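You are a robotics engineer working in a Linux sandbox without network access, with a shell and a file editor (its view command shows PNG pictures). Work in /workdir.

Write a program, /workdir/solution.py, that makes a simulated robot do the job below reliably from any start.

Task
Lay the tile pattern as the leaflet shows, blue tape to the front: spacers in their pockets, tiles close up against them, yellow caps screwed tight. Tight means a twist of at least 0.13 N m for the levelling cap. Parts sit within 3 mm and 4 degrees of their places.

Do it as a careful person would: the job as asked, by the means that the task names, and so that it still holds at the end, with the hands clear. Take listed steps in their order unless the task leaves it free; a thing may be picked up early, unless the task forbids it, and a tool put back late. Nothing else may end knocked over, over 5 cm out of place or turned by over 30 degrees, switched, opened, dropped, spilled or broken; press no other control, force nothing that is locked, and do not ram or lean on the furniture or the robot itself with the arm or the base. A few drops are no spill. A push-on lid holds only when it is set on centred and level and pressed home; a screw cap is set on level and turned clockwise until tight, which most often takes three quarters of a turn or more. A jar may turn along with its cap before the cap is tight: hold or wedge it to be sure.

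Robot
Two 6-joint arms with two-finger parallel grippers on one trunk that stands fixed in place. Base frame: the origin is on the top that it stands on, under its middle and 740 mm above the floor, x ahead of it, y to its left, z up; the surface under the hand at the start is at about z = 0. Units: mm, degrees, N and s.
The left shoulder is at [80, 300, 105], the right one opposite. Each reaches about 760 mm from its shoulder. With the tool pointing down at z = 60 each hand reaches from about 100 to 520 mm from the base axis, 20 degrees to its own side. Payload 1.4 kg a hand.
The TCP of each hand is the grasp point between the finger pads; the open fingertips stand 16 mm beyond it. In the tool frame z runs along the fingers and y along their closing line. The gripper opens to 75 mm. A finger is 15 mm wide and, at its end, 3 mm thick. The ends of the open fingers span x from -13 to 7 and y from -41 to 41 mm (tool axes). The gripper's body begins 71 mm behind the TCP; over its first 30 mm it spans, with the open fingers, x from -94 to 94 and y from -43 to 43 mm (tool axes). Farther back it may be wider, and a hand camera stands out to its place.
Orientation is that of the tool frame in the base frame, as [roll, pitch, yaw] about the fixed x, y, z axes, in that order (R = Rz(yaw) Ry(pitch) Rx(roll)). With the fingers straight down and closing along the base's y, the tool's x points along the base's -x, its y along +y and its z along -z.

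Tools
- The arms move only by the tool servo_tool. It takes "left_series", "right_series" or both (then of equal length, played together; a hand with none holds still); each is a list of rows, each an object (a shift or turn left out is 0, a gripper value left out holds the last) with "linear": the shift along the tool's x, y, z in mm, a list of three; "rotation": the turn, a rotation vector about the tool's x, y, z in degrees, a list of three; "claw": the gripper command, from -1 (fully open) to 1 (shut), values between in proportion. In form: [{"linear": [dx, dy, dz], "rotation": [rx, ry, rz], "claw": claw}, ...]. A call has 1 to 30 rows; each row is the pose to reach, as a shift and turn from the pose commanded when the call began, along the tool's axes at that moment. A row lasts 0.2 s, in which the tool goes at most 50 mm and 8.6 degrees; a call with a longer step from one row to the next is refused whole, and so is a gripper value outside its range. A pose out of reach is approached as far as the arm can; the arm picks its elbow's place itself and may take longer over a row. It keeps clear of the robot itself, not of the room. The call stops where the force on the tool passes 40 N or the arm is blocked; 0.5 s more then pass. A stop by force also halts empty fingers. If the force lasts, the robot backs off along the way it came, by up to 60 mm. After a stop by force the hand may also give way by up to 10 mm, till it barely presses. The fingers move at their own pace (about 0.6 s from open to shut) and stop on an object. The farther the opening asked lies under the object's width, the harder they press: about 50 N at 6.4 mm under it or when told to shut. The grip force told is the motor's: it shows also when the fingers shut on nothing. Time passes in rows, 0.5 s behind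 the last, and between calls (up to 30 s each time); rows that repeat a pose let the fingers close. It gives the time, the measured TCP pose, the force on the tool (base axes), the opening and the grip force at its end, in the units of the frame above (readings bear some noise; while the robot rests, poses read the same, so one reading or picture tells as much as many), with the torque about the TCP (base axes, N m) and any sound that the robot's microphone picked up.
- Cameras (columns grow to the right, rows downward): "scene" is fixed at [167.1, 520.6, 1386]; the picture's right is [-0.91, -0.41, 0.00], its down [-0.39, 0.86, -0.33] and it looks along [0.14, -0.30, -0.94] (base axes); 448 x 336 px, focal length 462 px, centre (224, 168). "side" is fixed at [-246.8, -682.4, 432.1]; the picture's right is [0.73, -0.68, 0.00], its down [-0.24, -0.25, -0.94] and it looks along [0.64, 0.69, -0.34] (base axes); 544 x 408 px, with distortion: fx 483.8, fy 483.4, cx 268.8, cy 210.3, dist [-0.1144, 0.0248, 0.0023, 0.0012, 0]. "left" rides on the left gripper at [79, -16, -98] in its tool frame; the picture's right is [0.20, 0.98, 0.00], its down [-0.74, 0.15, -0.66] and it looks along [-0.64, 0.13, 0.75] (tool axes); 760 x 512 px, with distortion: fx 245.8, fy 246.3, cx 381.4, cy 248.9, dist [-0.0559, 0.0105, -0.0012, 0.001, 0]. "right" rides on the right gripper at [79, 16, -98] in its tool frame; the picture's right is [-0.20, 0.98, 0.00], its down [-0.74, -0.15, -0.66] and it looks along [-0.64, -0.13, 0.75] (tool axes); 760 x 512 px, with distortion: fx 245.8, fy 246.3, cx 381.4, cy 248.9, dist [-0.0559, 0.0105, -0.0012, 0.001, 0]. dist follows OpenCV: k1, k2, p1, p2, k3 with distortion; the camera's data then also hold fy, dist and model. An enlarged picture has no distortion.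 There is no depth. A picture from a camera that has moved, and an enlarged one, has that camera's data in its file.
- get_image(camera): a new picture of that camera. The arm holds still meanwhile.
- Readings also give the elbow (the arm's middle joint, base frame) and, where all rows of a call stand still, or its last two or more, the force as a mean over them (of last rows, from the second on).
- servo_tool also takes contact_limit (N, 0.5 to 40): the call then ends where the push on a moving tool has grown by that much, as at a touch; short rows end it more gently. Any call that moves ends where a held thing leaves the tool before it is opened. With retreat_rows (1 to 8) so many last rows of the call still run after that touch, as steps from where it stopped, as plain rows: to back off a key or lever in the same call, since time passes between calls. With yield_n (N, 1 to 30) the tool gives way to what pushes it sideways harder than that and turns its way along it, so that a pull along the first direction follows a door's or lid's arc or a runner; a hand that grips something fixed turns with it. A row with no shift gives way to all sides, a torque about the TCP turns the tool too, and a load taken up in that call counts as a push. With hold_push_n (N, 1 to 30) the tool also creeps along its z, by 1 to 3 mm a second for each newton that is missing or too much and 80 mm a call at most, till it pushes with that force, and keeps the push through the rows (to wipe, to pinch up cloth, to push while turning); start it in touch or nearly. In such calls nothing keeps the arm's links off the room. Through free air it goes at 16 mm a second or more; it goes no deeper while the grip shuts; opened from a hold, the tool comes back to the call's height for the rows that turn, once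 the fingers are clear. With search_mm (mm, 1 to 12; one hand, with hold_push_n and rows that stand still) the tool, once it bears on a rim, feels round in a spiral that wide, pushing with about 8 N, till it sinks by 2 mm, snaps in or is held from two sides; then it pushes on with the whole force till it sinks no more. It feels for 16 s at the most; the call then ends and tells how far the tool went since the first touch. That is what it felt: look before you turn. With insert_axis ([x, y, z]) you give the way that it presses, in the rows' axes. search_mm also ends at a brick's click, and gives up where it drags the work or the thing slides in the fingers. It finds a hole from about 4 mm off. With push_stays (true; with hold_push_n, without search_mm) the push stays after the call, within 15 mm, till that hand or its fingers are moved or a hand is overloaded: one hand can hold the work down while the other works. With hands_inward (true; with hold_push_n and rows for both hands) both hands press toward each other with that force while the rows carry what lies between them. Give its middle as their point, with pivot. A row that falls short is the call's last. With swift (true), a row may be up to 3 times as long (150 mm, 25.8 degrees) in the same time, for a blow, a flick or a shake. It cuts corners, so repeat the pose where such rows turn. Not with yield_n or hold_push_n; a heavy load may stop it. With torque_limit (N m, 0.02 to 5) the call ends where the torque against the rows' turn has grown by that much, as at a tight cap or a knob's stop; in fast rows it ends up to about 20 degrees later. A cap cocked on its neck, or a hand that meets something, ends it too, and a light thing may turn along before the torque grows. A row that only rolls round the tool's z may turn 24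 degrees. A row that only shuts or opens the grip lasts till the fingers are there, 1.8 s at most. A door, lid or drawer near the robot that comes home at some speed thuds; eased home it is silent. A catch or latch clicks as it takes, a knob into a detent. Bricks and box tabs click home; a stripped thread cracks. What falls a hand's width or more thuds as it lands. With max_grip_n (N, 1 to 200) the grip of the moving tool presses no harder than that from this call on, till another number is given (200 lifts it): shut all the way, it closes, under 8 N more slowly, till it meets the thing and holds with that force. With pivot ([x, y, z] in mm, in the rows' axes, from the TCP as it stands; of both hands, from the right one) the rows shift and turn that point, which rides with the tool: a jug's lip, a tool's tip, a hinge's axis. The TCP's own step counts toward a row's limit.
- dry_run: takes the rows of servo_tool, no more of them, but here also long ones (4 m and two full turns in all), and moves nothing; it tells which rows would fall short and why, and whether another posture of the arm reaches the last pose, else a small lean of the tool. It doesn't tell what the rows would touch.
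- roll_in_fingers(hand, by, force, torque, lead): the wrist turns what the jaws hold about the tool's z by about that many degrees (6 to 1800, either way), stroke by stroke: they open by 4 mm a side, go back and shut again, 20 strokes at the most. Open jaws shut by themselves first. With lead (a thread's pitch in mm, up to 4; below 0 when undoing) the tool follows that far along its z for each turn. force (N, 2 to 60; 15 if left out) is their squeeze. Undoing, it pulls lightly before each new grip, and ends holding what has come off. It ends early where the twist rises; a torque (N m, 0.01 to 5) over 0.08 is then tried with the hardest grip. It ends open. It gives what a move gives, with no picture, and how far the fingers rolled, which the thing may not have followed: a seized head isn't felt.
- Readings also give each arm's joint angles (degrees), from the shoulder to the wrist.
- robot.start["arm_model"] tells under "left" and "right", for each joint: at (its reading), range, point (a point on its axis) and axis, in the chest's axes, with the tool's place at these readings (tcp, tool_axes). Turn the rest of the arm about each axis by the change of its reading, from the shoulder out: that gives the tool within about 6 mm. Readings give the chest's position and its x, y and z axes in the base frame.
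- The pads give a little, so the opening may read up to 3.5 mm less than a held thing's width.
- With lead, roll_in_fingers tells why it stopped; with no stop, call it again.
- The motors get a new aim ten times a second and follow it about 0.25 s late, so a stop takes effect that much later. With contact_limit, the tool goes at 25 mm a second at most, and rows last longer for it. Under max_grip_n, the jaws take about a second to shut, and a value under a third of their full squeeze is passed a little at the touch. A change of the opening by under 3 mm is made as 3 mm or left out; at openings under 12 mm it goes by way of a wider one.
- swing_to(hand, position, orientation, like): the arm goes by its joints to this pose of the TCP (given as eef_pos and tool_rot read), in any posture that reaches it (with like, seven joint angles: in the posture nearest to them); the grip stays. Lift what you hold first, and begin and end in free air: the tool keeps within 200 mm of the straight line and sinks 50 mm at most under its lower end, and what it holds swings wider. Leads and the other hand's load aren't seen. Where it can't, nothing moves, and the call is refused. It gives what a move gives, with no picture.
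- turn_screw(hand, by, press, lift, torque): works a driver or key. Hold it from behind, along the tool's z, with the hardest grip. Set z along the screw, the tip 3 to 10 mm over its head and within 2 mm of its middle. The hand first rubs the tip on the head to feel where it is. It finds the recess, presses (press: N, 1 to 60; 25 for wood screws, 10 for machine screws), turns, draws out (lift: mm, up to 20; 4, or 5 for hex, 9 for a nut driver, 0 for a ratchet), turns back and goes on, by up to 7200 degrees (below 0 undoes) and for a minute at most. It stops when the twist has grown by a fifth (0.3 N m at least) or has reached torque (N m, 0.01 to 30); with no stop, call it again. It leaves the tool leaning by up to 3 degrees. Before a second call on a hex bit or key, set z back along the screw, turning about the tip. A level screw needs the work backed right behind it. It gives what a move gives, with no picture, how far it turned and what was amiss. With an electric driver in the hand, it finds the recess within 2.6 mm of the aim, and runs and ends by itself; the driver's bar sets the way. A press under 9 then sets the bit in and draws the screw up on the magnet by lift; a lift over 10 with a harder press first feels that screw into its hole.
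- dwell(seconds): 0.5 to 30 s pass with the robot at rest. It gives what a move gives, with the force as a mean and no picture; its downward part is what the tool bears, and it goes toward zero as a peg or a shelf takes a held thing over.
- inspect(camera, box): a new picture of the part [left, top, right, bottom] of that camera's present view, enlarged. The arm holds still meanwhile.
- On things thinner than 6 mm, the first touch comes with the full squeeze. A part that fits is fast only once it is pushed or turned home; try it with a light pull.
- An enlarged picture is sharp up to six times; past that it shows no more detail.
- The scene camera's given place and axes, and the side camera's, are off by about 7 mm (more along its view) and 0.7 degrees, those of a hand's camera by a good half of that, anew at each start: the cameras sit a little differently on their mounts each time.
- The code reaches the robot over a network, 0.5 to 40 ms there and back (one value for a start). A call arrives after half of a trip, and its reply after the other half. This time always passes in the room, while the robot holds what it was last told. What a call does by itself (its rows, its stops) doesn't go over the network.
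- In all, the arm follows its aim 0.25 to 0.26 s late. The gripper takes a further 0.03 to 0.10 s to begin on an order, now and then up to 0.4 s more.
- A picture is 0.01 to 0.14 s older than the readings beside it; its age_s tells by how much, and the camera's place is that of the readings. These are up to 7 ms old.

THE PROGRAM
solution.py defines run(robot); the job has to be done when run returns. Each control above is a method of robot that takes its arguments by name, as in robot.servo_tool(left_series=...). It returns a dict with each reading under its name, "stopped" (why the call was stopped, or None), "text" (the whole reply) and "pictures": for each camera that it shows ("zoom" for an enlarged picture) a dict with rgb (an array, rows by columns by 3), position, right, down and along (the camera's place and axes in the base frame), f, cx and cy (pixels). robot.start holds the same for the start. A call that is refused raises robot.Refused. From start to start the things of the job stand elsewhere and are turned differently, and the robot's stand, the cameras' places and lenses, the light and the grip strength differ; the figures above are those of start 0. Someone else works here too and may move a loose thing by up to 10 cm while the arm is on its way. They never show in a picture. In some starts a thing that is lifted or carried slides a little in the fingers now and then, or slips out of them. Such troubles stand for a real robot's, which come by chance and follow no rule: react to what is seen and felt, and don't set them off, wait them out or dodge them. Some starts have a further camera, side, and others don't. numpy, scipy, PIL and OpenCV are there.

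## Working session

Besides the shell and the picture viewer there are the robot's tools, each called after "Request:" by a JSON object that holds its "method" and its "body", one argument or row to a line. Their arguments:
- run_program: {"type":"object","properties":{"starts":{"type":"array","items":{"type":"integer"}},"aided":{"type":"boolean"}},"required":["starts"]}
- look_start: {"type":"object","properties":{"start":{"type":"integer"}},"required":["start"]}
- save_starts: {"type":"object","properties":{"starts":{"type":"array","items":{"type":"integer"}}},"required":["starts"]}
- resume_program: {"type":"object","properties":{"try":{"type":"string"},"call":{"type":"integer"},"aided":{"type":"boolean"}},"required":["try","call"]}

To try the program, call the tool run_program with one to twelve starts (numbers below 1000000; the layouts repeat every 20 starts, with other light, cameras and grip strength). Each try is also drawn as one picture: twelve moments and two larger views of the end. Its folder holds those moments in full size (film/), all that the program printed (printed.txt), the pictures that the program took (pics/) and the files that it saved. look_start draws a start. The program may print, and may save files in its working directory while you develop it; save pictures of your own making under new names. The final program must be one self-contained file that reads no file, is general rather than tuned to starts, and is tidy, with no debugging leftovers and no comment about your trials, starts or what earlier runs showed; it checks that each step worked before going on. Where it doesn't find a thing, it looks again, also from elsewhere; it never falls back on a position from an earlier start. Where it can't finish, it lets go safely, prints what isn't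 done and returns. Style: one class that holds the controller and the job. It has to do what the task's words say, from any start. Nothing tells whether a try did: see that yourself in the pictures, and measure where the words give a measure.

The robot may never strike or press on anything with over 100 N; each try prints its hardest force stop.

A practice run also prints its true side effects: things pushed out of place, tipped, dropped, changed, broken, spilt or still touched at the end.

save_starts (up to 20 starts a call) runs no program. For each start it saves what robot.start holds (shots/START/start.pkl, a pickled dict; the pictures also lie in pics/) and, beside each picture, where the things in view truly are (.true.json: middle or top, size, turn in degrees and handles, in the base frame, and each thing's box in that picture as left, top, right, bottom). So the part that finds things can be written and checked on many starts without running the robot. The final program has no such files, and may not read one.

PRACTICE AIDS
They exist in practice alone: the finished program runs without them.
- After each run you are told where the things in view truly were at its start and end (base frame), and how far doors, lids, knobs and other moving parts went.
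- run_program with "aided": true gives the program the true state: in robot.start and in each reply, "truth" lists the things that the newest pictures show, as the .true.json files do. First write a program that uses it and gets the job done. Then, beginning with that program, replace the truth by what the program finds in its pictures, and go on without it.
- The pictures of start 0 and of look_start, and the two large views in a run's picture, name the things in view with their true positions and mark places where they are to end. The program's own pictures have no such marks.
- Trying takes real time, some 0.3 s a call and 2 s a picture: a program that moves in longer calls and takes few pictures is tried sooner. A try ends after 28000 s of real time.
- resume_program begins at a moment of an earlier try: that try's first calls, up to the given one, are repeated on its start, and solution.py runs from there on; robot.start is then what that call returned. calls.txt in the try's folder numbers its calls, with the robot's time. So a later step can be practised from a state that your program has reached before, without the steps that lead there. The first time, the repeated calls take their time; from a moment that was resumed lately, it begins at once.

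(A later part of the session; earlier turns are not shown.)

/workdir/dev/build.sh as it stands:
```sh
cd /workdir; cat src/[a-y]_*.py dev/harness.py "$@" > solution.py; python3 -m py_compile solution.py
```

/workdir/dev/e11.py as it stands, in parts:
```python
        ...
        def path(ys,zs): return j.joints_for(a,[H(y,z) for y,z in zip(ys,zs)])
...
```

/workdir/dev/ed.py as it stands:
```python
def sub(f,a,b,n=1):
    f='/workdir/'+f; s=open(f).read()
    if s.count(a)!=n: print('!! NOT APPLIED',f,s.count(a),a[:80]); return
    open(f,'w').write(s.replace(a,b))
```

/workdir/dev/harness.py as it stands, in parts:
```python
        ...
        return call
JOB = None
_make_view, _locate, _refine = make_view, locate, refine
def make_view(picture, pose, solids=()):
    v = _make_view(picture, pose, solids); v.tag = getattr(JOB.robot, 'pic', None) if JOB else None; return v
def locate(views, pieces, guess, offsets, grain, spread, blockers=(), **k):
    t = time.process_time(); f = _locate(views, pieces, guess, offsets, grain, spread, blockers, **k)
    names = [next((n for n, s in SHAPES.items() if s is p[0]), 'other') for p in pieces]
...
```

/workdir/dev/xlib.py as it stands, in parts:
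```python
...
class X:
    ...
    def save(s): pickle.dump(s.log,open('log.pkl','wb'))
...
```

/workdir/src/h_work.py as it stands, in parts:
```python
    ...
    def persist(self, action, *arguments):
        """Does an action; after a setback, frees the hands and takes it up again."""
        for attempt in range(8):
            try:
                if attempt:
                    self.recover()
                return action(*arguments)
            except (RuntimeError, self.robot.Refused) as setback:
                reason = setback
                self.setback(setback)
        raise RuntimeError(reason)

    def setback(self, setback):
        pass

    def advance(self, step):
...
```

```bash
cd /workdir && python3 - <<'E'
import sys; sys.path.insert(0,'dev')
import ed
ed.sub('src/h_work.py','''                reason = setback
                self.setback(setback)
        raise RuntimeError(reason)

    def setback(self, setback):
        pass
''','''                reason = setback
                print("Setback:", reason)
        raise RuntimeError(reason)
''')
ed.sub('dev/harness.py','''JOB = None
''','''JOB = None
_print = print
def print(*a, **k):
    if a and isinstance(a[0], str) and a[0] == 'Setback:' and JOB: return JOB.setback(a[1])
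    _print(*a, **k)
''')
E
cat src/[a-z]_*.py > solution.py && python3 -m py_compile solution.py && wc solution.py && rm -rf tmp/src_030 && cp -r src tmp/src_030 && cp solution.py tmp/solution_030.py
```

```text
 1635 10748 86557 solution.py
```

Request:
{"method": "run_program", "body": {
  "starts": [400,401,402,403,404,406,408,409,411,417,418,419]
}}

```text
start 400: the program ran to its end; ended at 1262 s after 674 calls; force stops 0; side effects: none; picture: runs/030_start400/film.png
truly, at the start (base frame, mm): backer board middle [370.0, 40.0, 23.0], turned -90.0 degrees; glazed tile middle [370.0, 425.0, 23.0], turned -90.0 degrees; glazed tile middle [265.0, 295.0, 23.0], turned -90.0 degrees; glazed tile middle [370.0, -215.0, 23.0], turned -90.0 degrees; glazed tile middle [475.0, 295.0, 23.0], turned -90.0 degrees; glazed tile middle [475.0, -215.0, 23.0], turned -90.0 degrees; glazed tile middle [265.0, 425.0, 23.0], turned -90.0 degrees; glazed tile middle [265.0, -215.0, 23.0], turned -90.0 degrees; glazed tile middle [370.0, 295.0, 23.0], turned -90.0 degrees; glazed tile middle [475.0, 425.0, 23.0], turned -90.0 degrees; levelling spacer middle [250.0, -310.0, 32.0], turned -90.0 degrees; levelling spacer middle [330.0, -310.0, 32.0], turned -90.0 degrees; levelling spacer middle [410.0, -310.0, 32.0], turned -90.0 degrees; levelling spacer middle [490.0, -310.0, 32.0], turned -90.0 degrees; levelling cap middle [250.0, -372.0, 24.0], turned -90.0 degrees; levelling cap middle [328.0, -390.0, 24.0], turned -78.0 degrees
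truly, at the end (base frame, mm): backer board middle [370.0, 40.0, 23.0], turned -90.0 degrees; glazed tile middle [370.0, -64.0, 29.0], turned 91.0 degrees; glazed tile middle [425.0, 144.0, 29.0], turned 90.0 degrees; glazed tile middle [316.0, -64.0, 29.0], turned 91.0 degrees; glazed tile middle [370.0, 144.0, 29.0], turned 90.0 degrees; glazed tile middle [424.0, -64.0, 29.0], turned 90.0 degrees; glazed tile middle [425.0, 39.0, 29.0], turned 90.0 degrees; glazed tile middle [316.0, 40.0, 29.0], turned 90.0 degrees; glazed tile middle [316.0, 144.0, 29.0], turned 90.0 degrees; glazed tile middle [370.0, 39.0, 29.0], turned 90.0 degrees; levelling spacer middle [397.0, -12.0, 41.0], turned 0.0 degrees; levelling spacer middle [343.0, -12.0, 41.0], turned 179.0 degrees; levelling spacer middle [343.0, 92.0, 41.0], turned 179.0 degrees; levelling spacer middle [397.0, 92.0, 41.0], turned -92.0 degrees; levelling cap middle [397.0, -12.0, 46.0], turned -180.0 degrees; levelling cap middle [397.0, 92.0, 46.0], turned 48.0 degrees
All parts are home and the caps are tight.

start 401: the program ran to its end; ended at 1299 s after 724 calls; force stops 0; side effects: none; picture: runs/030_start401/film.png
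truly, at the start (base frame, mm): backer board middle [344.0, -53.0, 23.0], turned 85.0 degrees; glazed tile middle [370.0, 325.0, 23.0], turned -90.0 degrees; glazed tile middle [265.0, 195.0, 23.0], turned -90.0 degrees; glazed tile middle [370.0, -315.0, 23.0], turned -90.0 degrees; glazed tile middle [475.0, 195.0, 23.0], turned -90.0 degrees; glazed tile middle [475.0, -315.0, 23.0], turned -90.0 degrees; glazed tile middle [265.0, 325.0, 23.0], turned -90.0 degrees; glazed tile middle [265.0, -315.0, 23.0], turned -90.0 degrees; glazed tile middle [370.0, 195.0, 23.0], turned -90.0 degrees; glazed tile middle [475.0, 325.0, 23.0], turned -90.0 degrees; levelling spacer middle [236.0, -401.0, 32.0], turned -32.0 degrees; levelling spacer middle [330.0, -410.0, 32.0], turned -90.0 degrees; levelling spacer middle [392.0, -397.0, 32.0], turned -136.0 degrees; levelling spacer middle [490.0, -410.0, 32.0], turned -90.0 degrees; levelling cap middle [250.0, -472.0, 24.0], turned -90.0 degrees; levelling cap middle [330.0, -472.0, 24.0], turned -90.0 degrees
truly, at the end (base frame, mm): backer board middle [344.0, -53.0, 23.0], turned 85.0 degrees; glazed tile middle [390.0, -161.0, 29.0], turned -94.0 degrees; glazed tile middle [399.0, -58.0, 29.0], turned -94.0 degrees; glazed tile middle [299.0, 55.0, 29.0], turned -95.0 degrees; glazed tile middle [282.0, -152.0, 29.0], turned -94.0 degrees; glazed tile middle [344.0, -54.0, 29.0], turned -94.0 degrees; glazed tile middle [290.0, -49.0, 29.0], turned -94.0 degrees; glazed tile middle [336.0, -157.0, 29.0], turned -95.0 degrees; glazed tile middle [353.0, 51.0, 29.0], turned -95.0 degrees; glazed tile middle [407.0, 46.0, 29.0], turned -94.0 degrees; levelling spacer middle [322.0, 1.0, 41.0], turned 84.0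 degrees; levelling spacer middle [376.0, -4.0, 41.0], turned -5.0 degrees; levelling spacer middle [367.0, -107.0, 41.0], turned -5.0 degrees; levelling spacer middle [313.0, -103.0, 41.0], turned -5.0 degrees; levelling cap middle [322.0, 1.0, 46.0], turned 2.0 degrees; levelling cap middle [376.0, -4.0, 46.0], turned 18.0 degrees
All parts are home and the caps are tight.

start 402: the program ran to its end; ended at 1494 s after 814 calls; force stops 0; side effects: none; picture: runs/030_start402/film.png
truly, at the start (base frame, mm): backer board middle [370.0, 40.0, 23.0], turned -90.0 degrees; glazed tile middle [370.0, 425.0, 23.0], turned -90.0 degrees; glazed tile middle [265.0, 295.0, 23.0], turned -90.0 degrees; glazed tile middle [370.0, -215.0, 23.0], turned -90.0 degrees; glazed tile middle [475.0, 295.0, 23.0], turned -90.0 degrees; glazed tile middle [475.0, -215.0, 23.0], turned -90.0 degrees; glazed tile middle [265.0, 425.0, 23.0], turned -90.0 degrees; glazed tile middle [265.0, -215.0, 23.0], turned -90.0 degrees; glazed tile middle [370.0, 295.0, 23.0], turned -90.0 degrees; glazed tile middle [475.0, 425.0, 23.0], turned -90.0 degrees; levelling spacer middle [250.0, -310.0, 32.0], turned -90.0 degrees; levelling spacer middle [330.0, -310.0, 32.0], turned -90.0 degrees; levelling spacer middle [393.0, -293.0, 32.0], turned -109.0 degrees; levelling spacer middle [490.0, -310.0, 32.0], turned -90.0 degrees; levelling cap middle [250.0, -372.0, 24.0], turned -90.0 degrees; levelling cap middle [330.0, -372.0, 24.0], turned -90.0 degrees
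truly, at the end (base frame, mm): backer board middle [370.0, 40.0, 23.0], turned -90.0 degrees; glazed tile middle [370.0, -64.0, 29.0], turned 91.0 degrees; glazed tile middle [425.0, 144.0, 29.0], turned 90.0 degrees; glazed tile middle [316.0, -64.0, 29.0], turned 90.0 degrees; glazed tile middle [371.0, 144.0, 29.0], turned 90.0 degrees; glazed tile middle [426.0, -64.0, 29.0], turned 90.0 degrees; glazed tile middle [316.0, 145.0, 29.0], turned 90.0 degrees; glazed tile middle [316.0, 40.0, 29.0], turned 90.0 degrees; glazed tile middle [425.0, 40.0, 29.0], turned 90.0 degrees; glazed tile middle [371.0, 40.0, 29.0], turned 90.0 degrees; levelling spacer middle [343.0, -12.0, 41.0], turned 178.0 degrees; levelling spacer middle [397.0, -12.0, 41.0], turned -1.0 degrees; levelling spacer middle [398.0, 92.0, 41.0], turned 0.0 degrees; levelling spacer middle [344.0, 92.0, 41.0], turned 0.0 degrees; levelling cap middle [397.0, -12.0, 46.0], turned 39.0 degrees; levelling cap middle [343.0, -12.0, 46.0], turned -55.0 degrees
Setback: the hand is held up
All parts are home and the caps are tight.

start 403: the program ran to its end; ended at 1350 s after 711 calls; force stops 0; side effects: none; picture: runs/030_start403/film.png
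truly, at the start (base frame, mm): backer board middle [357.0, 119.0, 23.0], turned -89.0 degrees; glazed tile middle [352.0, 504.0, 23.0], turned -89.0 degrees; glazed tile middle [249.0, 373.0, 23.0], turned -89.0 degrees; glazed tile middle [359.0, -136.0, 23.0], turned -89.0 degrees; glazed tile middle [459.0, 375.0, 23.0], turned -89.0 degrees; glazed tile middle [464.0, -135.0, 23.0], turned -89.0 degrees; glazed tile middle [247.0, 503.0, 23.0], turned -89.0 degrees; glazed tile middle [254.0, -137.0, 23.0], turned -89.0 degrees; glazed tile middle [354.0, 374.0, 23.0], turned -89.0 degrees; glazed tile middle [457.0, 505.0, 23.0], turned -89.0 degrees; levelling spacer middle [240.0, -232.0, 32.0], turned -89.0 degrees; levelling spacer middle [330.0, -243.0, 32.0], turned 172.0 degrees; levelling spacer middle [400.0, -230.0, 32.0], turned -89.0 degrees; levelling spacer middle [493.0, -235.0, 32.0], turned -23.0 degrees; levelling cap middle [229.0, -306.0, 24.0], turned 138.0 degrees; levelling cap middle [321.0, -293.0, 24.0], turned -89.0 degrees
truly, at the end (base frame, mm): backer board middle [357.0, 119.0, 23.0], turned -89.0 degrees; glazed tile middle [412.0, 120.0, 29.0], turned 90.0 degrees; glazed tile middle [410.0, 224.0, 29.0], turned 91.0 degrees; glazed tile middle [303.0, 14.0, 29.0], turned -89.0 degrees; glazed tile middle [355.0, 224.0, 29.0], turned 91.0 degrees; glazed tile middle [411.0, 15.0, 29.0], turned -89.0 degrees; glazed tile middle [357.0, 15.0, 29.0], turned 91.0 degrees; glazed tile middle [302.0, 119.0, 29.0], turned -89.0 degrees; glazed tile middle [301.0, 223.0, 29.0], turned 91.0 degrees; glazed tile middle [356.0, 120.0, 29.0], turned 91.0 degrees; levelling spacer middle [384.0, 68.0, 41.0], turned -1.0 degrees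; levelling spacer middle [383.0, 172.0, 41.0], turned 89.0 degrees; levelling spacer middle [330.0, 67.0, 41.0], turned 1.0 degrees; levelling spacer middle [329.0, 171.0, 41.0], turned -91.0 degrees; levelling cap middle [384.0, 68.0, 46.0], turned -99.0 degrees; levelling cap middle [330.0, 67.0, 46.0], turned 23.0 degrees
All parts are home and the caps are tight.

start 404: the program ran to its end; ended at 1279 s after 665 calls; force stops 0; side effects: none; picture: runs/030_start404/film.png
truly, at the start (base frame, mm): backer board middle [320.0, 90.0, 23.0], turned -90.0 degrees; glazed tile middle [320.0, 475.0, 23.0], turned -90.0 degrees; glazed tile middle [215.0, 345.0, 23.0], turned -90.0 degrees; glazed tile middle [320.0, -165.0, 23.0], turned -90.0 degrees; glazed tile middle [425.0, 345.0, 23.0], turned -90.0 degrees; glazed tile middle [425.0, -165.0, 23.0], turned -90.0 degrees; glazed tile middle [215.0, 475.0, 23.0], turned -90.0 degrees; glazed tile middle [215.0, -165.0, 23.0], turned -90.0 degrees; glazed tile middle [320.0, 345.0, 23.0], turned -90.0 degrees; glazed tile middle [425.0, 475.0, 23.0], turned -90.0 degrees; levelling spacer middle [216.0, -261.0, 32.0], turned 22.0 degrees; levelling spacer middle [280.0, -260.0, 32.0], turned -90.0 degrees; levelling spacer middle [360.0, -260.0, 32.0], turned -90.0 degrees; levelling spacer middle [456.0, -260.0, 32.0], turned 170.0 degrees; levelling cap middle [200.0, -322.0, 24.0], turned -90.0 degrees; levelling cap middle [280.0, -322.0, 24.0], turned -90.0 degrees
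truly, at the end (base frame, mm): backer board middle [320.0, 90.0, 23.0], turned -90.0 degrees; glazed tile middle [321.0, -14.0, 29.0], turned 91.0 degrees; glazed tile middle [374.0, 194.0, 29.0], turned 91.0 degrees; glazed tile middle [266.0, -14.0, 29.0], turned -90.0 degrees; glazed tile middle [320.0, 194.0, 29.0], turned 90.0 degrees; glazed tile middle [375.0, -15.0, 29.0], turned 90.0 degrees; glazed tile middle [375.0, 90.0, 29.0], turned 91.0 degrees; glazed tile middle [266.0, 90.0, 29.0], turned -90.0 degrees; glazed tile middle [266.0, 194.0, 29.0], turned 90.0 degrees; glazed tile middle [320.0, 90.0, 29.0], turned 91.0 degrees; levelling spacer middle [347.0, 38.0, 41.0], turned -92.0 degrees; levelling spacer middle [347.0, 142.0, 41.0], turned -92.0 degrees; levelling spacer middle [293.0, 38.0, 41.0], turned 179.0 degrees; levelling spacer middle [293.0, 142.0, 41.0], turned 89.0 degrees; levelling cap middle [293.0, 38.0, 46.0], turned -61.0 degrees; levelling cap middle [347.0, 142.0, 46.0], turned 50.0 degrees
Setback: the spacer is not where it was
All parts are home and the caps are tight.

start 406: the program ran to its end; ended at 1285 s after 676 calls; force stops 0; side effects: none; picture: runs/030_start406/film.png
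truly, at the start (base frame, mm): backer board middle [370.0, 40.0, 23.0], turned -90.0 degrees; glazed tile middle [370.0, 425.0, 23.0], turned -90.0 degrees; glazed tile middle [265.0, 295.0, 23.0], turned -90.0 degrees; glazed tile middle [370.0, -215.0, 23.0], turned -90.0 degrees; glazed tile middle [475.0, 295.0, 23.0], turned -90.0 degrees; glazed tile middle [475.0, -215.0, 23.0], turned -90.0 degrees; glazed tile middle [265.0, 425.0, 23.0], turned -90.0 degrees; glazed tile middle [265.0, -215.0, 23.0], turned -90.0 degrees; glazed tile middle [370.0, 295.0, 23.0], turned -90.0 degrees; glazed tile middle [475.0, 425.0, 23.0], turned -90.0 degrees; levelling spacer middle [250.0, -310.0, 32.0], turned -90.0 degrees; levelling spacer middle [331.0, -296.0, 32.0], turned 140.0 degrees; levelling spacer middle [398.0, -297.0, 32.0], turned -126.0 degrees; levelling spacer middle [490.0, -310.0, 32.0], turned -90.0 degrees; levelling cap middle [250.0, -372.0, 24.0], turned -90.0 degrees; levelling cap middle [330.0, -372.0, 24.0], turned -90.0 degrees
truly, at the end (base frame, mm): backer board middle [370.0, 40.0, 23.0], turned -90.0 degrees; glazed tile middle [370.0, -64.0, 29.0], turned 91.0 degrees; glazed tile middle [425.0, 144.0, 29.0], turned 90.0 degrees; glazed tile middle [316.0, -64.0, 29.0], turned 90.0 degrees; glazed tile middle [371.0, 144.0, 29.0], turned 90.0 degrees; glazed tile middle [424.0, -64.0, 29.0], turned 91.0 degrees; glazed tile middle [425.0, 39.0, 29.0], turned -90.0 degrees; glazed tile middle [316.0, 40.0, 29.0], turned 90.0 degrees; glazed tile middle [316.0, 144.0, 29.0], turned 90.0 degrees; glazed tile middle [370.0, 39.0, 29.0], turned 90.0 degrees; levelling spacer middle [343.0, -12.0, 41.0], turned 178.0 degrees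; levelling spacer middle [397.0, -12.0, 41.0], turned 89.0 degrees; levelling spacer middle [343.0, 92.0, 41.0], turned 88.0 degrees; levelling spacer middle [397.0, 92.0, 41.0], turned -1.0 degrees; levelling cap middle [397.0, -12.0, 46.0], turned -53.0 degrees; levelling cap middle [343.0, -12.0, 46.0], turned -172.0 degrees
Setback: stopped in row 6 (left hand): the held thing left the tool; the commanded pose is now the measured one
All parts are home and the caps are tight.

start 408: the program ran to its end; ended at 1315 s after 673 calls; force stops 0; side effects: none; picture: runs/030_start408/film.png
truly, at the start (base frame, mm): backer board middle [320.0, 90.0, 23.0], turned -90.0 degrees; glazed tile middle [320.0, 475.0, 23.0], turned -90.0 degrees; glazed tile middle [215.0, 345.0, 23.0], turned -90.0 degrees; glazed tile middle [320.0, -165.0, 23.0], turned -90.0 degrees; glazed tile middle [425.0, 345.0, 23.0], turned -90.0 degrees; glazed tile middle [425.0, -165.0, 23.0], turned -90.0 degrees; glazed tile middle [215.0, 475.0, 23.0], turned -90.0 degrees; glazed tile middle [215.0, -165.0, 23.0], turned -90.0 degrees; glazed tile middle [320.0, 345.0, 23.0], turned -90.0 degrees; glazed tile middle [425.0, 475.0, 23.0], turned -90.0 degrees; levelling spacer middle [200.0, -260.0, 32.0], turned -90.0 degrees; levelling spacer middle [280.0, -260.0, 32.0], turned -90.0 degrees; levelling spacer middle [360.0, -260.0, 32.0], turned -90.0 degrees; levelling spacer middle [440.0, -260.0, 32.0], turned -90.0 degrees; levelling cap middle [200.0, -322.0, 24.0], turned -90.0 degrees; levelling cap middle [261.0, -313.0, 24.0], turned 31.0 degrees
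truly, at the end (base frame, mm): backer board middle [320.0, 90.0, 23.0], turned -90.0 degrees; glazed tile middle [375.0, 90.0, 29.0], turned 90.0 degrees; glazed tile middle [375.0, 194.0, 29.0], turned 90.0 degrees; glazed tile middle [265.0, -14.0, 29.0], turned 90.0 degrees; glazed tile middle [320.0, 194.0, 29.0], turned 91.0 degrees; glazed tile middle [374.0, -15.0, 29.0], turned 90.0 degrees; glazed tile middle [320.0, -14.0, 29.0], turned 91.0 degrees; glazed tile middle [264.0, 90.0, 29.0], turned -91.0 degrees; glazed tile middle [266.0, 194.0, 29.0], turned 90.0 degrees; glazed tile middle [320.0, 89.0, 29.0], turned 90.0 degrees; levelling spacer middle [293.0, 38.0, 41.0], turned -91.0 degrees; levelling spacer middle [347.0, 142.0, 41.0], turned -90.0 degrees; levelling spacer middle [347.0, 37.0, 41.0], turned 180.0 degrees; levelling spacer middle [293.0, 142.0, 41.0], turned -92.0 degrees; levelling cap middle [293.0, 38.0, 46.0], turned -172.0 degrees; levelling cap middle [347.0, 37.0, 46.0], turned -24.0 degrees
Setback: the cap is not where it was
All parts are home and the caps are tight.

start 409: the program ran to its end; ended at 1267 s after 672 calls; force stops 0; side effects: none; picture: runs/030_start409/film.png
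truly, at the start (base frame, mm): backer board middle [320.0, -60.0, 23.0], turned -90.0 degrees; glazed tile middle [320.0, 325.0, 23.0], turned -90.0 degrees; glazed tile middle [215.0, 195.0, 23.0], turned -90.0 degrees; glazed tile middle [320.0, -315.0, 23.0], turned -90.0 degrees; glazed tile middle [425.0, 195.0, 23.0], turned -90.0 degrees; glazed tile middle [425.0, -315.0, 23.0], turned -90.0 degrees; glazed tile middle [215.0, 325.0, 23.0], turned -90.0 degrees; glazed tile middle [215.0, -315.0, 23.0], turned -90.0 degrees; glazed tile middle [320.0, 195.0, 23.0], turned -90.0 degrees; glazed tile middle [425.0, 325.0, 23.0], turned -90.0 degrees; levelling spacer middle [200.0, -410.0, 32.0], turned -90.0 degrees; levelling spacer middle [280.0, -410.0, 32.0], turned -90.0 degrees; levelling spacer middle [360.0, -410.0, 32.0], turned -90.0 degrees; levelling spacer middle [440.0, -410.0, 32.0], turned -90.0 degrees; levelling cap middle [200.0, -472.0, 24.0], turned -90.0 degrees; levelling cap middle [261.0, -468.0, 24.0], turned 85.0 degrees
truly, at the end (base frame, mm): backer board middle [320.0, -60.0, 23.0], turned -90.0 degrees; glazed tile middle [320.0, -164.0, 29.0], turned 90.0 degrees; glazed tile middle [375.0, 44.0, 29.0], turned -89.0 degrees; glazed tile middle [266.0, -164.0, 29.0], turned 90.0 degrees; glazed tile middle [321.0, 44.0, 29.0], turned 90.0 degrees; glazed tile middle [375.0, -164.0, 29.0], turned 90.0 degrees; glazed tile middle [267.0, 44.0, 29.0], turned 90.0 degrees; glazed tile middle [266.0, -60.0, 29.0], turned 91.0 degrees; glazed tile middle [375.0, -60.0, 29.0], turned 90.0 degrees; glazed tile middle [320.0, -60.0, 29.0], turned 90.0 degrees; levelling spacer middle [293.0, -112.0, 41.0], turned 179.0 degrees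; levelling spacer middle [347.0, -112.0, 41.0], turned 178.0 degrees; levelling spacer middle [293.0, -8.0, 41.0], turned 179.0 degrees; levelling spacer middle [348.0, -8.0, 41.0], turned 179.0 degrees; levelling cap middle [347.0, -112.0, 46.0], turned -174.0 degrees; levelling cap middle [293.0, -112.0, 46.0], turned 0.0 degrees
All parts are home and the caps are tight.

start 411: the program ran to its end; ended at 1229 s after 670 calls; force stops 0; side effects: none; picture: runs/030_start411/film.png
truly, at the start (base frame, mm): backer board middle [296.0, 46.0, 23.0], turned -6.0 degrees; glazed tile middle [320.0, 475.0, 23.0], turned -90.0 degrees; glazed tile middle [215.0, 345.0, 23.0], turned -90.0 degrees; glazed tile middle [320.0, -165.0, 23.0], turned -90.0 degrees; glazed tile middle [425.0, 345.0, 23.0], turned -90.0 degrees; glazed tile middle [425.0, -165.0, 23.0], turned -90.0 degrees; glazed tile middle [215.0, 475.0, 23.0], turned -90.0 degrees; glazed tile middle [215.0, -165.0, 23.0], turned -90.0 degrees; glazed tile middle [320.0, 345.0, 23.0], turned -90.0 degrees; glazed tile middle [425.0, 475.0, 23.0], turned -90.0 degrees; levelling spacer middle [200.0, -260.0, 32.0], turned -90.0 degrees; levelling spacer middle [287.0, -268.0, 32.0], turned 8.0 degrees; levelling spacer middle [377.0, -256.0, 32.0], turned -177.0 degrees; levelling spacer middle [440.0, -260.0, 32.0], turned -90.0 degrees; levelling cap middle [200.0, -322.0, 24.0], turned -90.0 degrees; levelling cap middle [280.0, -322.0, 24.0], turned -90.0 degrees
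truly, at the end (base frame, mm): backer board middle [296.0, 46.0, 23.0], turned -6.0 degrees; glazed tile middle [400.0, 34.0, 29.0], turned 174.0 degrees; glazed tile middle [290.0, -8.0, 29.0], turned 175.0 degrees; glazed tile middle [394.0, -19.0, 29.0], turned 175.0 degrees; glazed tile middle [198.0, 110.0, 29.0], turned 175.0 degrees; glazed tile middle [296.0, 46.0, 29.0], turned 175.0 degrees; glazed tile middle [187.0, 3.0, 29.0], turned 174.0 degrees; glazed tile middle [192.0, 57.0, 29.0], turned 174.0 degrees; glazed tile middle [301.0, 100.0, 29.0], turned 174.0 degrees; glazed tile middle [406.0, 90.0, 29.0], turned 175.0 degrees; levelling spacer middle [351.0, 67.0, 41.0], turned -8.0 degrees; levelling spacer middle [346.0, 13.0, 41.0], turned -6.0 degrees; levelling spacer middle [242.0, 24.0, 41.0], turned 173.0 degrees; levelling spacer middle [247.0, 78.0, 41.0], turned -97.0 degrees; levelling cap middle [351.0, 67.0, 46.0], turned 134.0 degrees; levelling cap middle [346.0, 13.0, 46.0], turned -1.0 degrees
All parts are home and the caps are tight.

start 417: the program ran to its end; ended at 1334 s after 726 calls; force stops 0; side effects: none; picture: runs/030_start417/film.png
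truly, at the start (base frame, mm): backer board middle [320.0, -60.0, 23.0], turned -90.0 degrees; glazed tile middle [320.0, 325.0, 23.0], turned -90.0 degrees; glazed tile middle [215.0, 195.0, 23.0], turned -90.0 degrees; glazed tile middle [320.0, -315.0, 23.0], turned -90.0 degrees; glazed tile middle [425.0, 195.0, 23.0], turned -90.0 degrees; glazed tile middle [425.0, -315.0, 23.0], turned -90.0 degrees; glazed tile middle [215.0, 325.0, 23.0], turned -90.0 degrees; glazed tile middle [215.0, -315.0, 23.0], turned -90.0 degrees; glazed tile middle [320.0, 195.0, 23.0], turned -90.0 degrees; glazed tile middle [425.0, 325.0, 23.0], turned -90.0 degrees; levelling spacer middle [200.0, -410.0, 32.0], turned -90.0 degrees; levelling spacer middle [280.0, -410.0, 32.0], turned -90.0 degrees; levelling spacer middle [360.0, -410.0, 32.0], turned -90.0 degrees; levelling spacer middle [440.0, -410.0, 32.0], turned -90.0 degrees; levelling cap middle [193.0, -479.0, 24.0], turned -72.0 degrees; levelling cap middle [280.0, -472.0, 24.0], turned -90.0 degrees
truly, at the end (base frame, mm): backer board middle [320.0, -60.0, 23.0], turned -90.0 degrees; glazed tile middle [375.0, -60.0, 29.0], turned 90.0 degrees; glazed tile middle [375.0, 44.0, 29.0], turned -90.0 degrees; glazed tile middle [266.0, -164.0, 29.0], turned 91.0 degrees; glazed tile middle [321.0, 44.0, 29.0], turned 90.0 degrees; glazed tile middle [374.0, -165.0, 29.0], turned 90.0 degrees; glazed tile middle [320.0, -164.0, 29.0], turned 90.0 degrees; glazed tile middle [266.0, -60.0, 29.0], turned -89.0 degrees; glazed tile middle [267.0, 44.0, 29.0], turned 90.0 degrees; glazed tile middle [321.0, -59.0, 29.0], turned 90.0 degrees; levelling spacer middle [347.0, -112.0, 41.0], turned 178.0 degrees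; levelling spacer middle [293.0, -112.0, 41.0], turned 178.0 degrees; levelling spacer middle [294.0, -8.0, 41.0], turned 179.0 degrees; levelling spacer middle [347.0, -8.0, 41.0], turned 178.0 degrees; levelling cap middle [347.0, -112.0, 46.0], turned -158.0 degrees; levelling cap middle [293.0, -112.0, 46.0], turned -176.0 degrees
All parts are home and the caps are tight.

start 418: the program ran to its end; ended at 1498 s after 765 calls; force stops 0; side effects: none; picture: runs/030_start418/film.png
truly, at the start (base frame, mm): backer board middle [370.0, 40.0, 23.0], turned -90.0 degrees; glazed tile middle [370.0, 425.0, 23.0], turned -90.0 degrees; glazed tile middle [265.0, 295.0, 23.0], turned -90.0 degrees; glazed tile middle [370.0, -215.0, 23.0], turned -90.0 degrees; glazed tile middle [475.0, 295.0, 23.0], turned -90.0 degrees; glazed tile middle [475.0, -215.0, 23.0], turned -90.0 degrees; glazed tile middle [265.0, 425.0, 23.0], turned -90.0 degrees; glazed tile middle [265.0, -215.0, 23.0], turned -90.0 degrees; glazed tile middle [370.0, 295.0, 23.0], turned -90.0 degrees; glazed tile middle [475.0, 425.0, 23.0], turned -90.0 degrees; levelling spacer middle [236.0, -298.0, 32.0], turned 106.0 degrees; levelling spacer middle [330.0, -310.0, 32.0], turned -90.0 degrees; levelling spacer middle [410.0, -310.0, 32.0], turned -90.0 degrees; levelling spacer middle [490.0, -310.0, 32.0], turned -90.0 degrees; levelling cap middle [245.0, -381.0, 24.0], turned 171.0 degrees; levelling cap middle [330.0, -372.0, 24.0], turned -90.0 degrees
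truly, at the end (base frame, mm): backer board middle [370.0, 40.0, 23.0], turned -90.0 degrees; glazed tile middle [370.0, -64.0, 29.0], turned 91.0 degrees; glazed tile middle [370.0, 144.0, 29.0], turned 90.0 degrees; glazed tile middle [316.0, -64.0, 29.0], turned 90.0 degrees; glazed tile middle [425.0, 144.0, 29.0], turned 90.0 degrees; glazed tile middle [424.0, -65.0, 29.0], turned 90.0 degrees; glazed tile middle [317.0, 144.0, 29.0], turned 90.0 degrees; glazed tile middle [316.0, 40.0, 29.0], turned 90.0 degrees; glazed tile middle [424.0, 40.0, 29.0], turned 90.0 degrees; glazed tile middle [370.0, 39.0, 29.0], turned 90.0 degrees; levelling spacer middle [397.0, -12.0, 41.0], turned 179.0 degrees; levelling spacer middle [343.0, -12.0, 41.0], turned -90.0 degrees; levelling spacer middle [343.0, 92.0, 41.0], turned -2.0 degrees; levelling spacer middle [397.0, 92.0, 41.0], turned -91.0 degrees; levelling cap middle [397.0, -12.0, 46.0], turned -62.0 degrees; levelling cap middle [343.0, -12.0, 46.0], turned -18.0 degrees
Setback: the spacer is not where it was
Setback: the tile is not where it was
All parts are home and the caps are tight.

start 419: the program ran to its end; ended at 1341 s after 711 calls; force stops 0; side effects: none; picture: runs/030_start419/film.png
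truly, at the start (base frame, mm): backer board middle [320.0, 40.0, 23.0], turned -90.0 degrees; glazed tile middle [320.0, 425.0, 23.0], turned -90.0 degrees; glazed tile middle [215.0, 295.0, 23.0], turned -90.0 degrees; glazed tile middle [320.0, -215.0, 23.0], turned -90.0 degrees; glazed tile middle [425.0, 295.0, 23.0], turned -90.0 degrees; glazed tile middle [425.0, -215.0, 23.0], turned -90.0 degrees; glazed tile middle [215.0, 425.0, 23.0], turned -90.0 degrees; glazed tile middle [215.0, -215.0, 23.0], turned -90.0 degrees; glazed tile middle [320.0, 295.0, 23.0], turned -90.0 degrees; glazed tile middle [425.0, 425.0, 23.0], turned -90.0 degrees; levelling spacer middle [200.0, -310.0, 32.0], turned -90.0 degrees; levelling spacer middle [280.0, -310.0, 32.0], turned -90.0 degrees; levelling spacer middle [360.0, -310.0, 32.0], turned -90.0 degrees; levelling spacer middle [440.0, -310.0, 32.0], turned -90.0 degrees; levelling cap middle [200.0, -372.0, 24.0], turned -90.0 degrees; levelling cap middle [261.0, -377.0, 24.0], turned 5.0 degrees
truly, at the end (base frame, mm): backer board middle [320.0, 40.0, 23.0], turned -90.0 degrees; glazed tile middle [320.0, -64.0, 29.0], turned 91.0 degrees; glazed tile middle [375.0, 144.0, 29.0], turned 90.0 degrees; glazed tile middle [265.0, -64.0, 29.0], turned -90.0 degrees; glazed tile middle [321.0, 145.0, 29.0], turned 90.0 degrees; glazed tile middle [375.0, -64.0, 29.0], turned 91.0 degrees; glazed tile middle [374.0, 40.0, 29.0], turned 90.0 degrees; glazed tile middle [265.0, 40.0, 29.0], turned 90.0 degrees; glazed tile middle [267.0, 145.0, 29.0], turned 90.0 degrees; glazed tile middle [320.0, 39.0, 29.0], turned 90.0 degrees; levelling spacer middle [347.0, -12.0, 41.0], turned 180.0 degrees; levelling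 spacer middle [293.0, -12.0, 41.0], turned 179.0 degrees; levelling spacer middle [293.0, 92.0, 41.0], turned 178.0 degrees; levelling spacer middle [348.0, 92.0, 41.0], turned -1.0 degrees; levelling cap middle [347.0, -12.0, 46.0], turned -32.0 degrees; levelling cap middle [293.0, -12.0, 46.0], turned -79.0 degrees
Setback: stopped in row 7 (right hand): the held thing left the tool; the commanded pose is now the measured one
All parts are home and the caps are tight.
```

```bash
cd /workdir && cmp solution.py tmp/solution_030.py && echo same && ls runs/030_start400 runs/030_start400/film && tail -3 runs/030_start406/printed.txt
```

```text
same
runs/030_start400:
calls.txt
film
film.png
pics
printed.txt
solution.py

runs/030_start400/film:
00_0s.png
01_46s.png
02_93s.png
03_141s.png
04_202s.png
05_282s.png
06_436s.png
07_604s.png
08_788s.png
09_923s.png
10_1082s.png
11_1262s.png
Setback: stopped in row 6 (left hand): the held thing left the tool; the commanded pose is now the measured one
All parts are home and the caps are tight.
```

View /workdir/runs/030_start400/film.png

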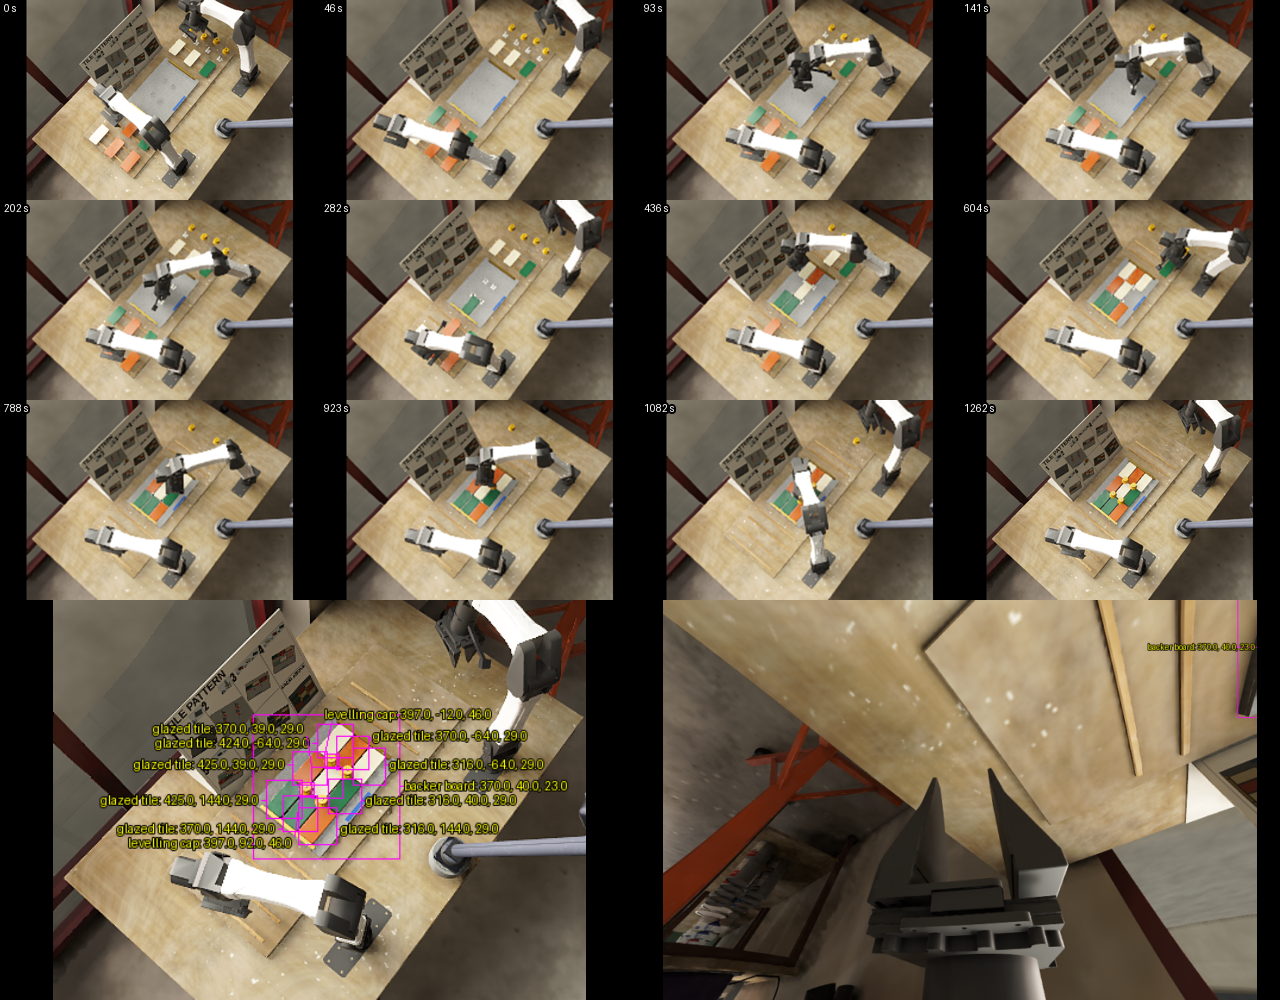

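```bash
cd /workdir && ls runs/030_start400/pics | head -6 && python3 -c "
from PIL import Image; print(Image.open('runs/030_start400/film/11_1262s.png').size)" && cat runs/030_start400/pics/$(ls runs/030_start400/pics | grep scene.json | head -1) | head -c 700; echo; head -c 600 runs/030_start400/calls.txt; tail -n 30 runs/030_start400/calls.txt | cut -c1-200; cat runs/030_start400/printed.txt | cut -c1-200
```

```text
000_left.json
000_left.png
000_right.json
000_right.png
000_scene.json
000_scene.png
(640, 400)
{"position": [59.2, 452.1, 1392.6], "right": [-0.7767, -0.6298, 0.0], "down": [-0.5954, 0.7343, -0.326], "along": [0.2053, -0.2532, -0.9454], "f": 461.6, "cx": 224.0, "cy": 168.0, "age_s": 0.022}
1 2.2 s servo_tool
2 4.3 s servo_tool
3 4.4 s get_image
4 7.9 s servo_tool
5 7.9 s get_image
6 12.8 s servo_tool
7 12.9 s get_image
8 16.5 s servo_tool
9 16.5 s inspect
10 16.7 s get_image
11 22.5 s servo_tool
12 22.5 s get_image
13 25.7 s servo_tool
14 25.8 s get_image
15 29.4 s servo_tool
16 29.5 s get_image
17 33.3 s servo_tool
18 33.3 s get_image
19 37.0 s servo_tool
20 37.0 s get_image
21 41.7 s servo_tool
22 41.8 s get_image
23 45.9 s servo_tool
24 45.9 s get_image
25 49.6 s servo_tool
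26 49.7 s get_image
27 53.5 s servo_tool
28 53.5 s get_image
29 57.6 s servo_tool
30 57.7 s get_image
3645 1219.1 s servo_tool
646 1219.1 s inspect
647 1221.5 s servo_tool
648 1226.4 s servo_tool
649 1227.4 s servo_tool
650 1230.5 s servo_tool
651 1230.6 s inspect
652 1232.5 s servo_tool
653 1234.1 s servo_tool
654 1236.0 s servo_tool
655 1239.6 s servo_tool
656 1240.5 s servo_tool
657 1242.5 s servo_tool
658 1242.5 s inspect
659 1244.0 s servo_tool
660 1245.4 s servo_tool
661 1246.8 s servo_tool
662 1248.1 s servo_tool
663 1249.5 s servo_tool
664 1250.2 s servo_tool
665 1251.0 s servo_tool
666 1251.7 s servo_tool
667 1252.4 s servo_tool
668 1253.4 s servo_tool
669 1254.5 s servo_tool
670 1254.6 s get_image
671 1254.6 s inspect
672 1256.9 s servo_tool
673 1260.4 s servo_tool
674 1261.8 s servo_tool
All parts are home and the caps are tight.
```

```bash
cd /workdir && cat > dev/ends.py <<'E'
import sys, json, glob, numpy as np, cv2
from PIL import Image, ImageDraw
# python3 dev/ends.py RUN start:x,y,yaw ...   -> last film frame, rectified to the board (tape at the bottom)
run=sys.argv[1]; tiles=[]
for a in sys.argv[2:]:
    s,p=a.split(':'); x,y,yaw=map(float,p.split(','))
    d=f'runs/{run}_start{s}'; cam=json.load(open(d+'/pics/000_scene.json'))
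    im=np.array(Image.open(sorted(glob.glob(d+'/film/11_*.png'))[0]).convert('RGB'))
    k=400/336; u,v=np.meshgrid(np.linspace(-200,200,400),np.linspace(150,-150,300)); c,sn=np.cos(np.radians(yaw)),np.sin(np.radians(yaw))
    P=np.dstack([x+c*u-sn*v,y+sn*u+c*v,33+0*u])-cam['position']
    z=P@cam['along']; px=(P@cam['right']/z*cam['f'])*k+320; py=(P@cam['down']/z*cam['f'])*k+200
    o=Image.fromarray(cv2.remap(im,px.astype('f'),py.astype('f'),cv2.INTER_CUBIC)); ImageDraw.Draw(o).text((4,4),s,fill=(0,0,255)); tiles.append(np.array(o))
while len(tiles)%4: tiles.append(0*tiles[0])
Image.fromarray(np.vstack([np.hstack(tiles[i:i+4]) for i in range(0,len(tiles),4)])).save('tmp/a.png')
E
python3 dev/ends.py 030 400:370,40,-90 401:344,-53,85 402:370,40,-90 403:357,119,-89 404:320,90,-90 406:370,40,-90 408:320,90,-90 409:320,-60,-90 411:296,46,-6 417:320,-60,-90 418:370,40,-90 419:320,40,-90
```

```text
(no output)
```

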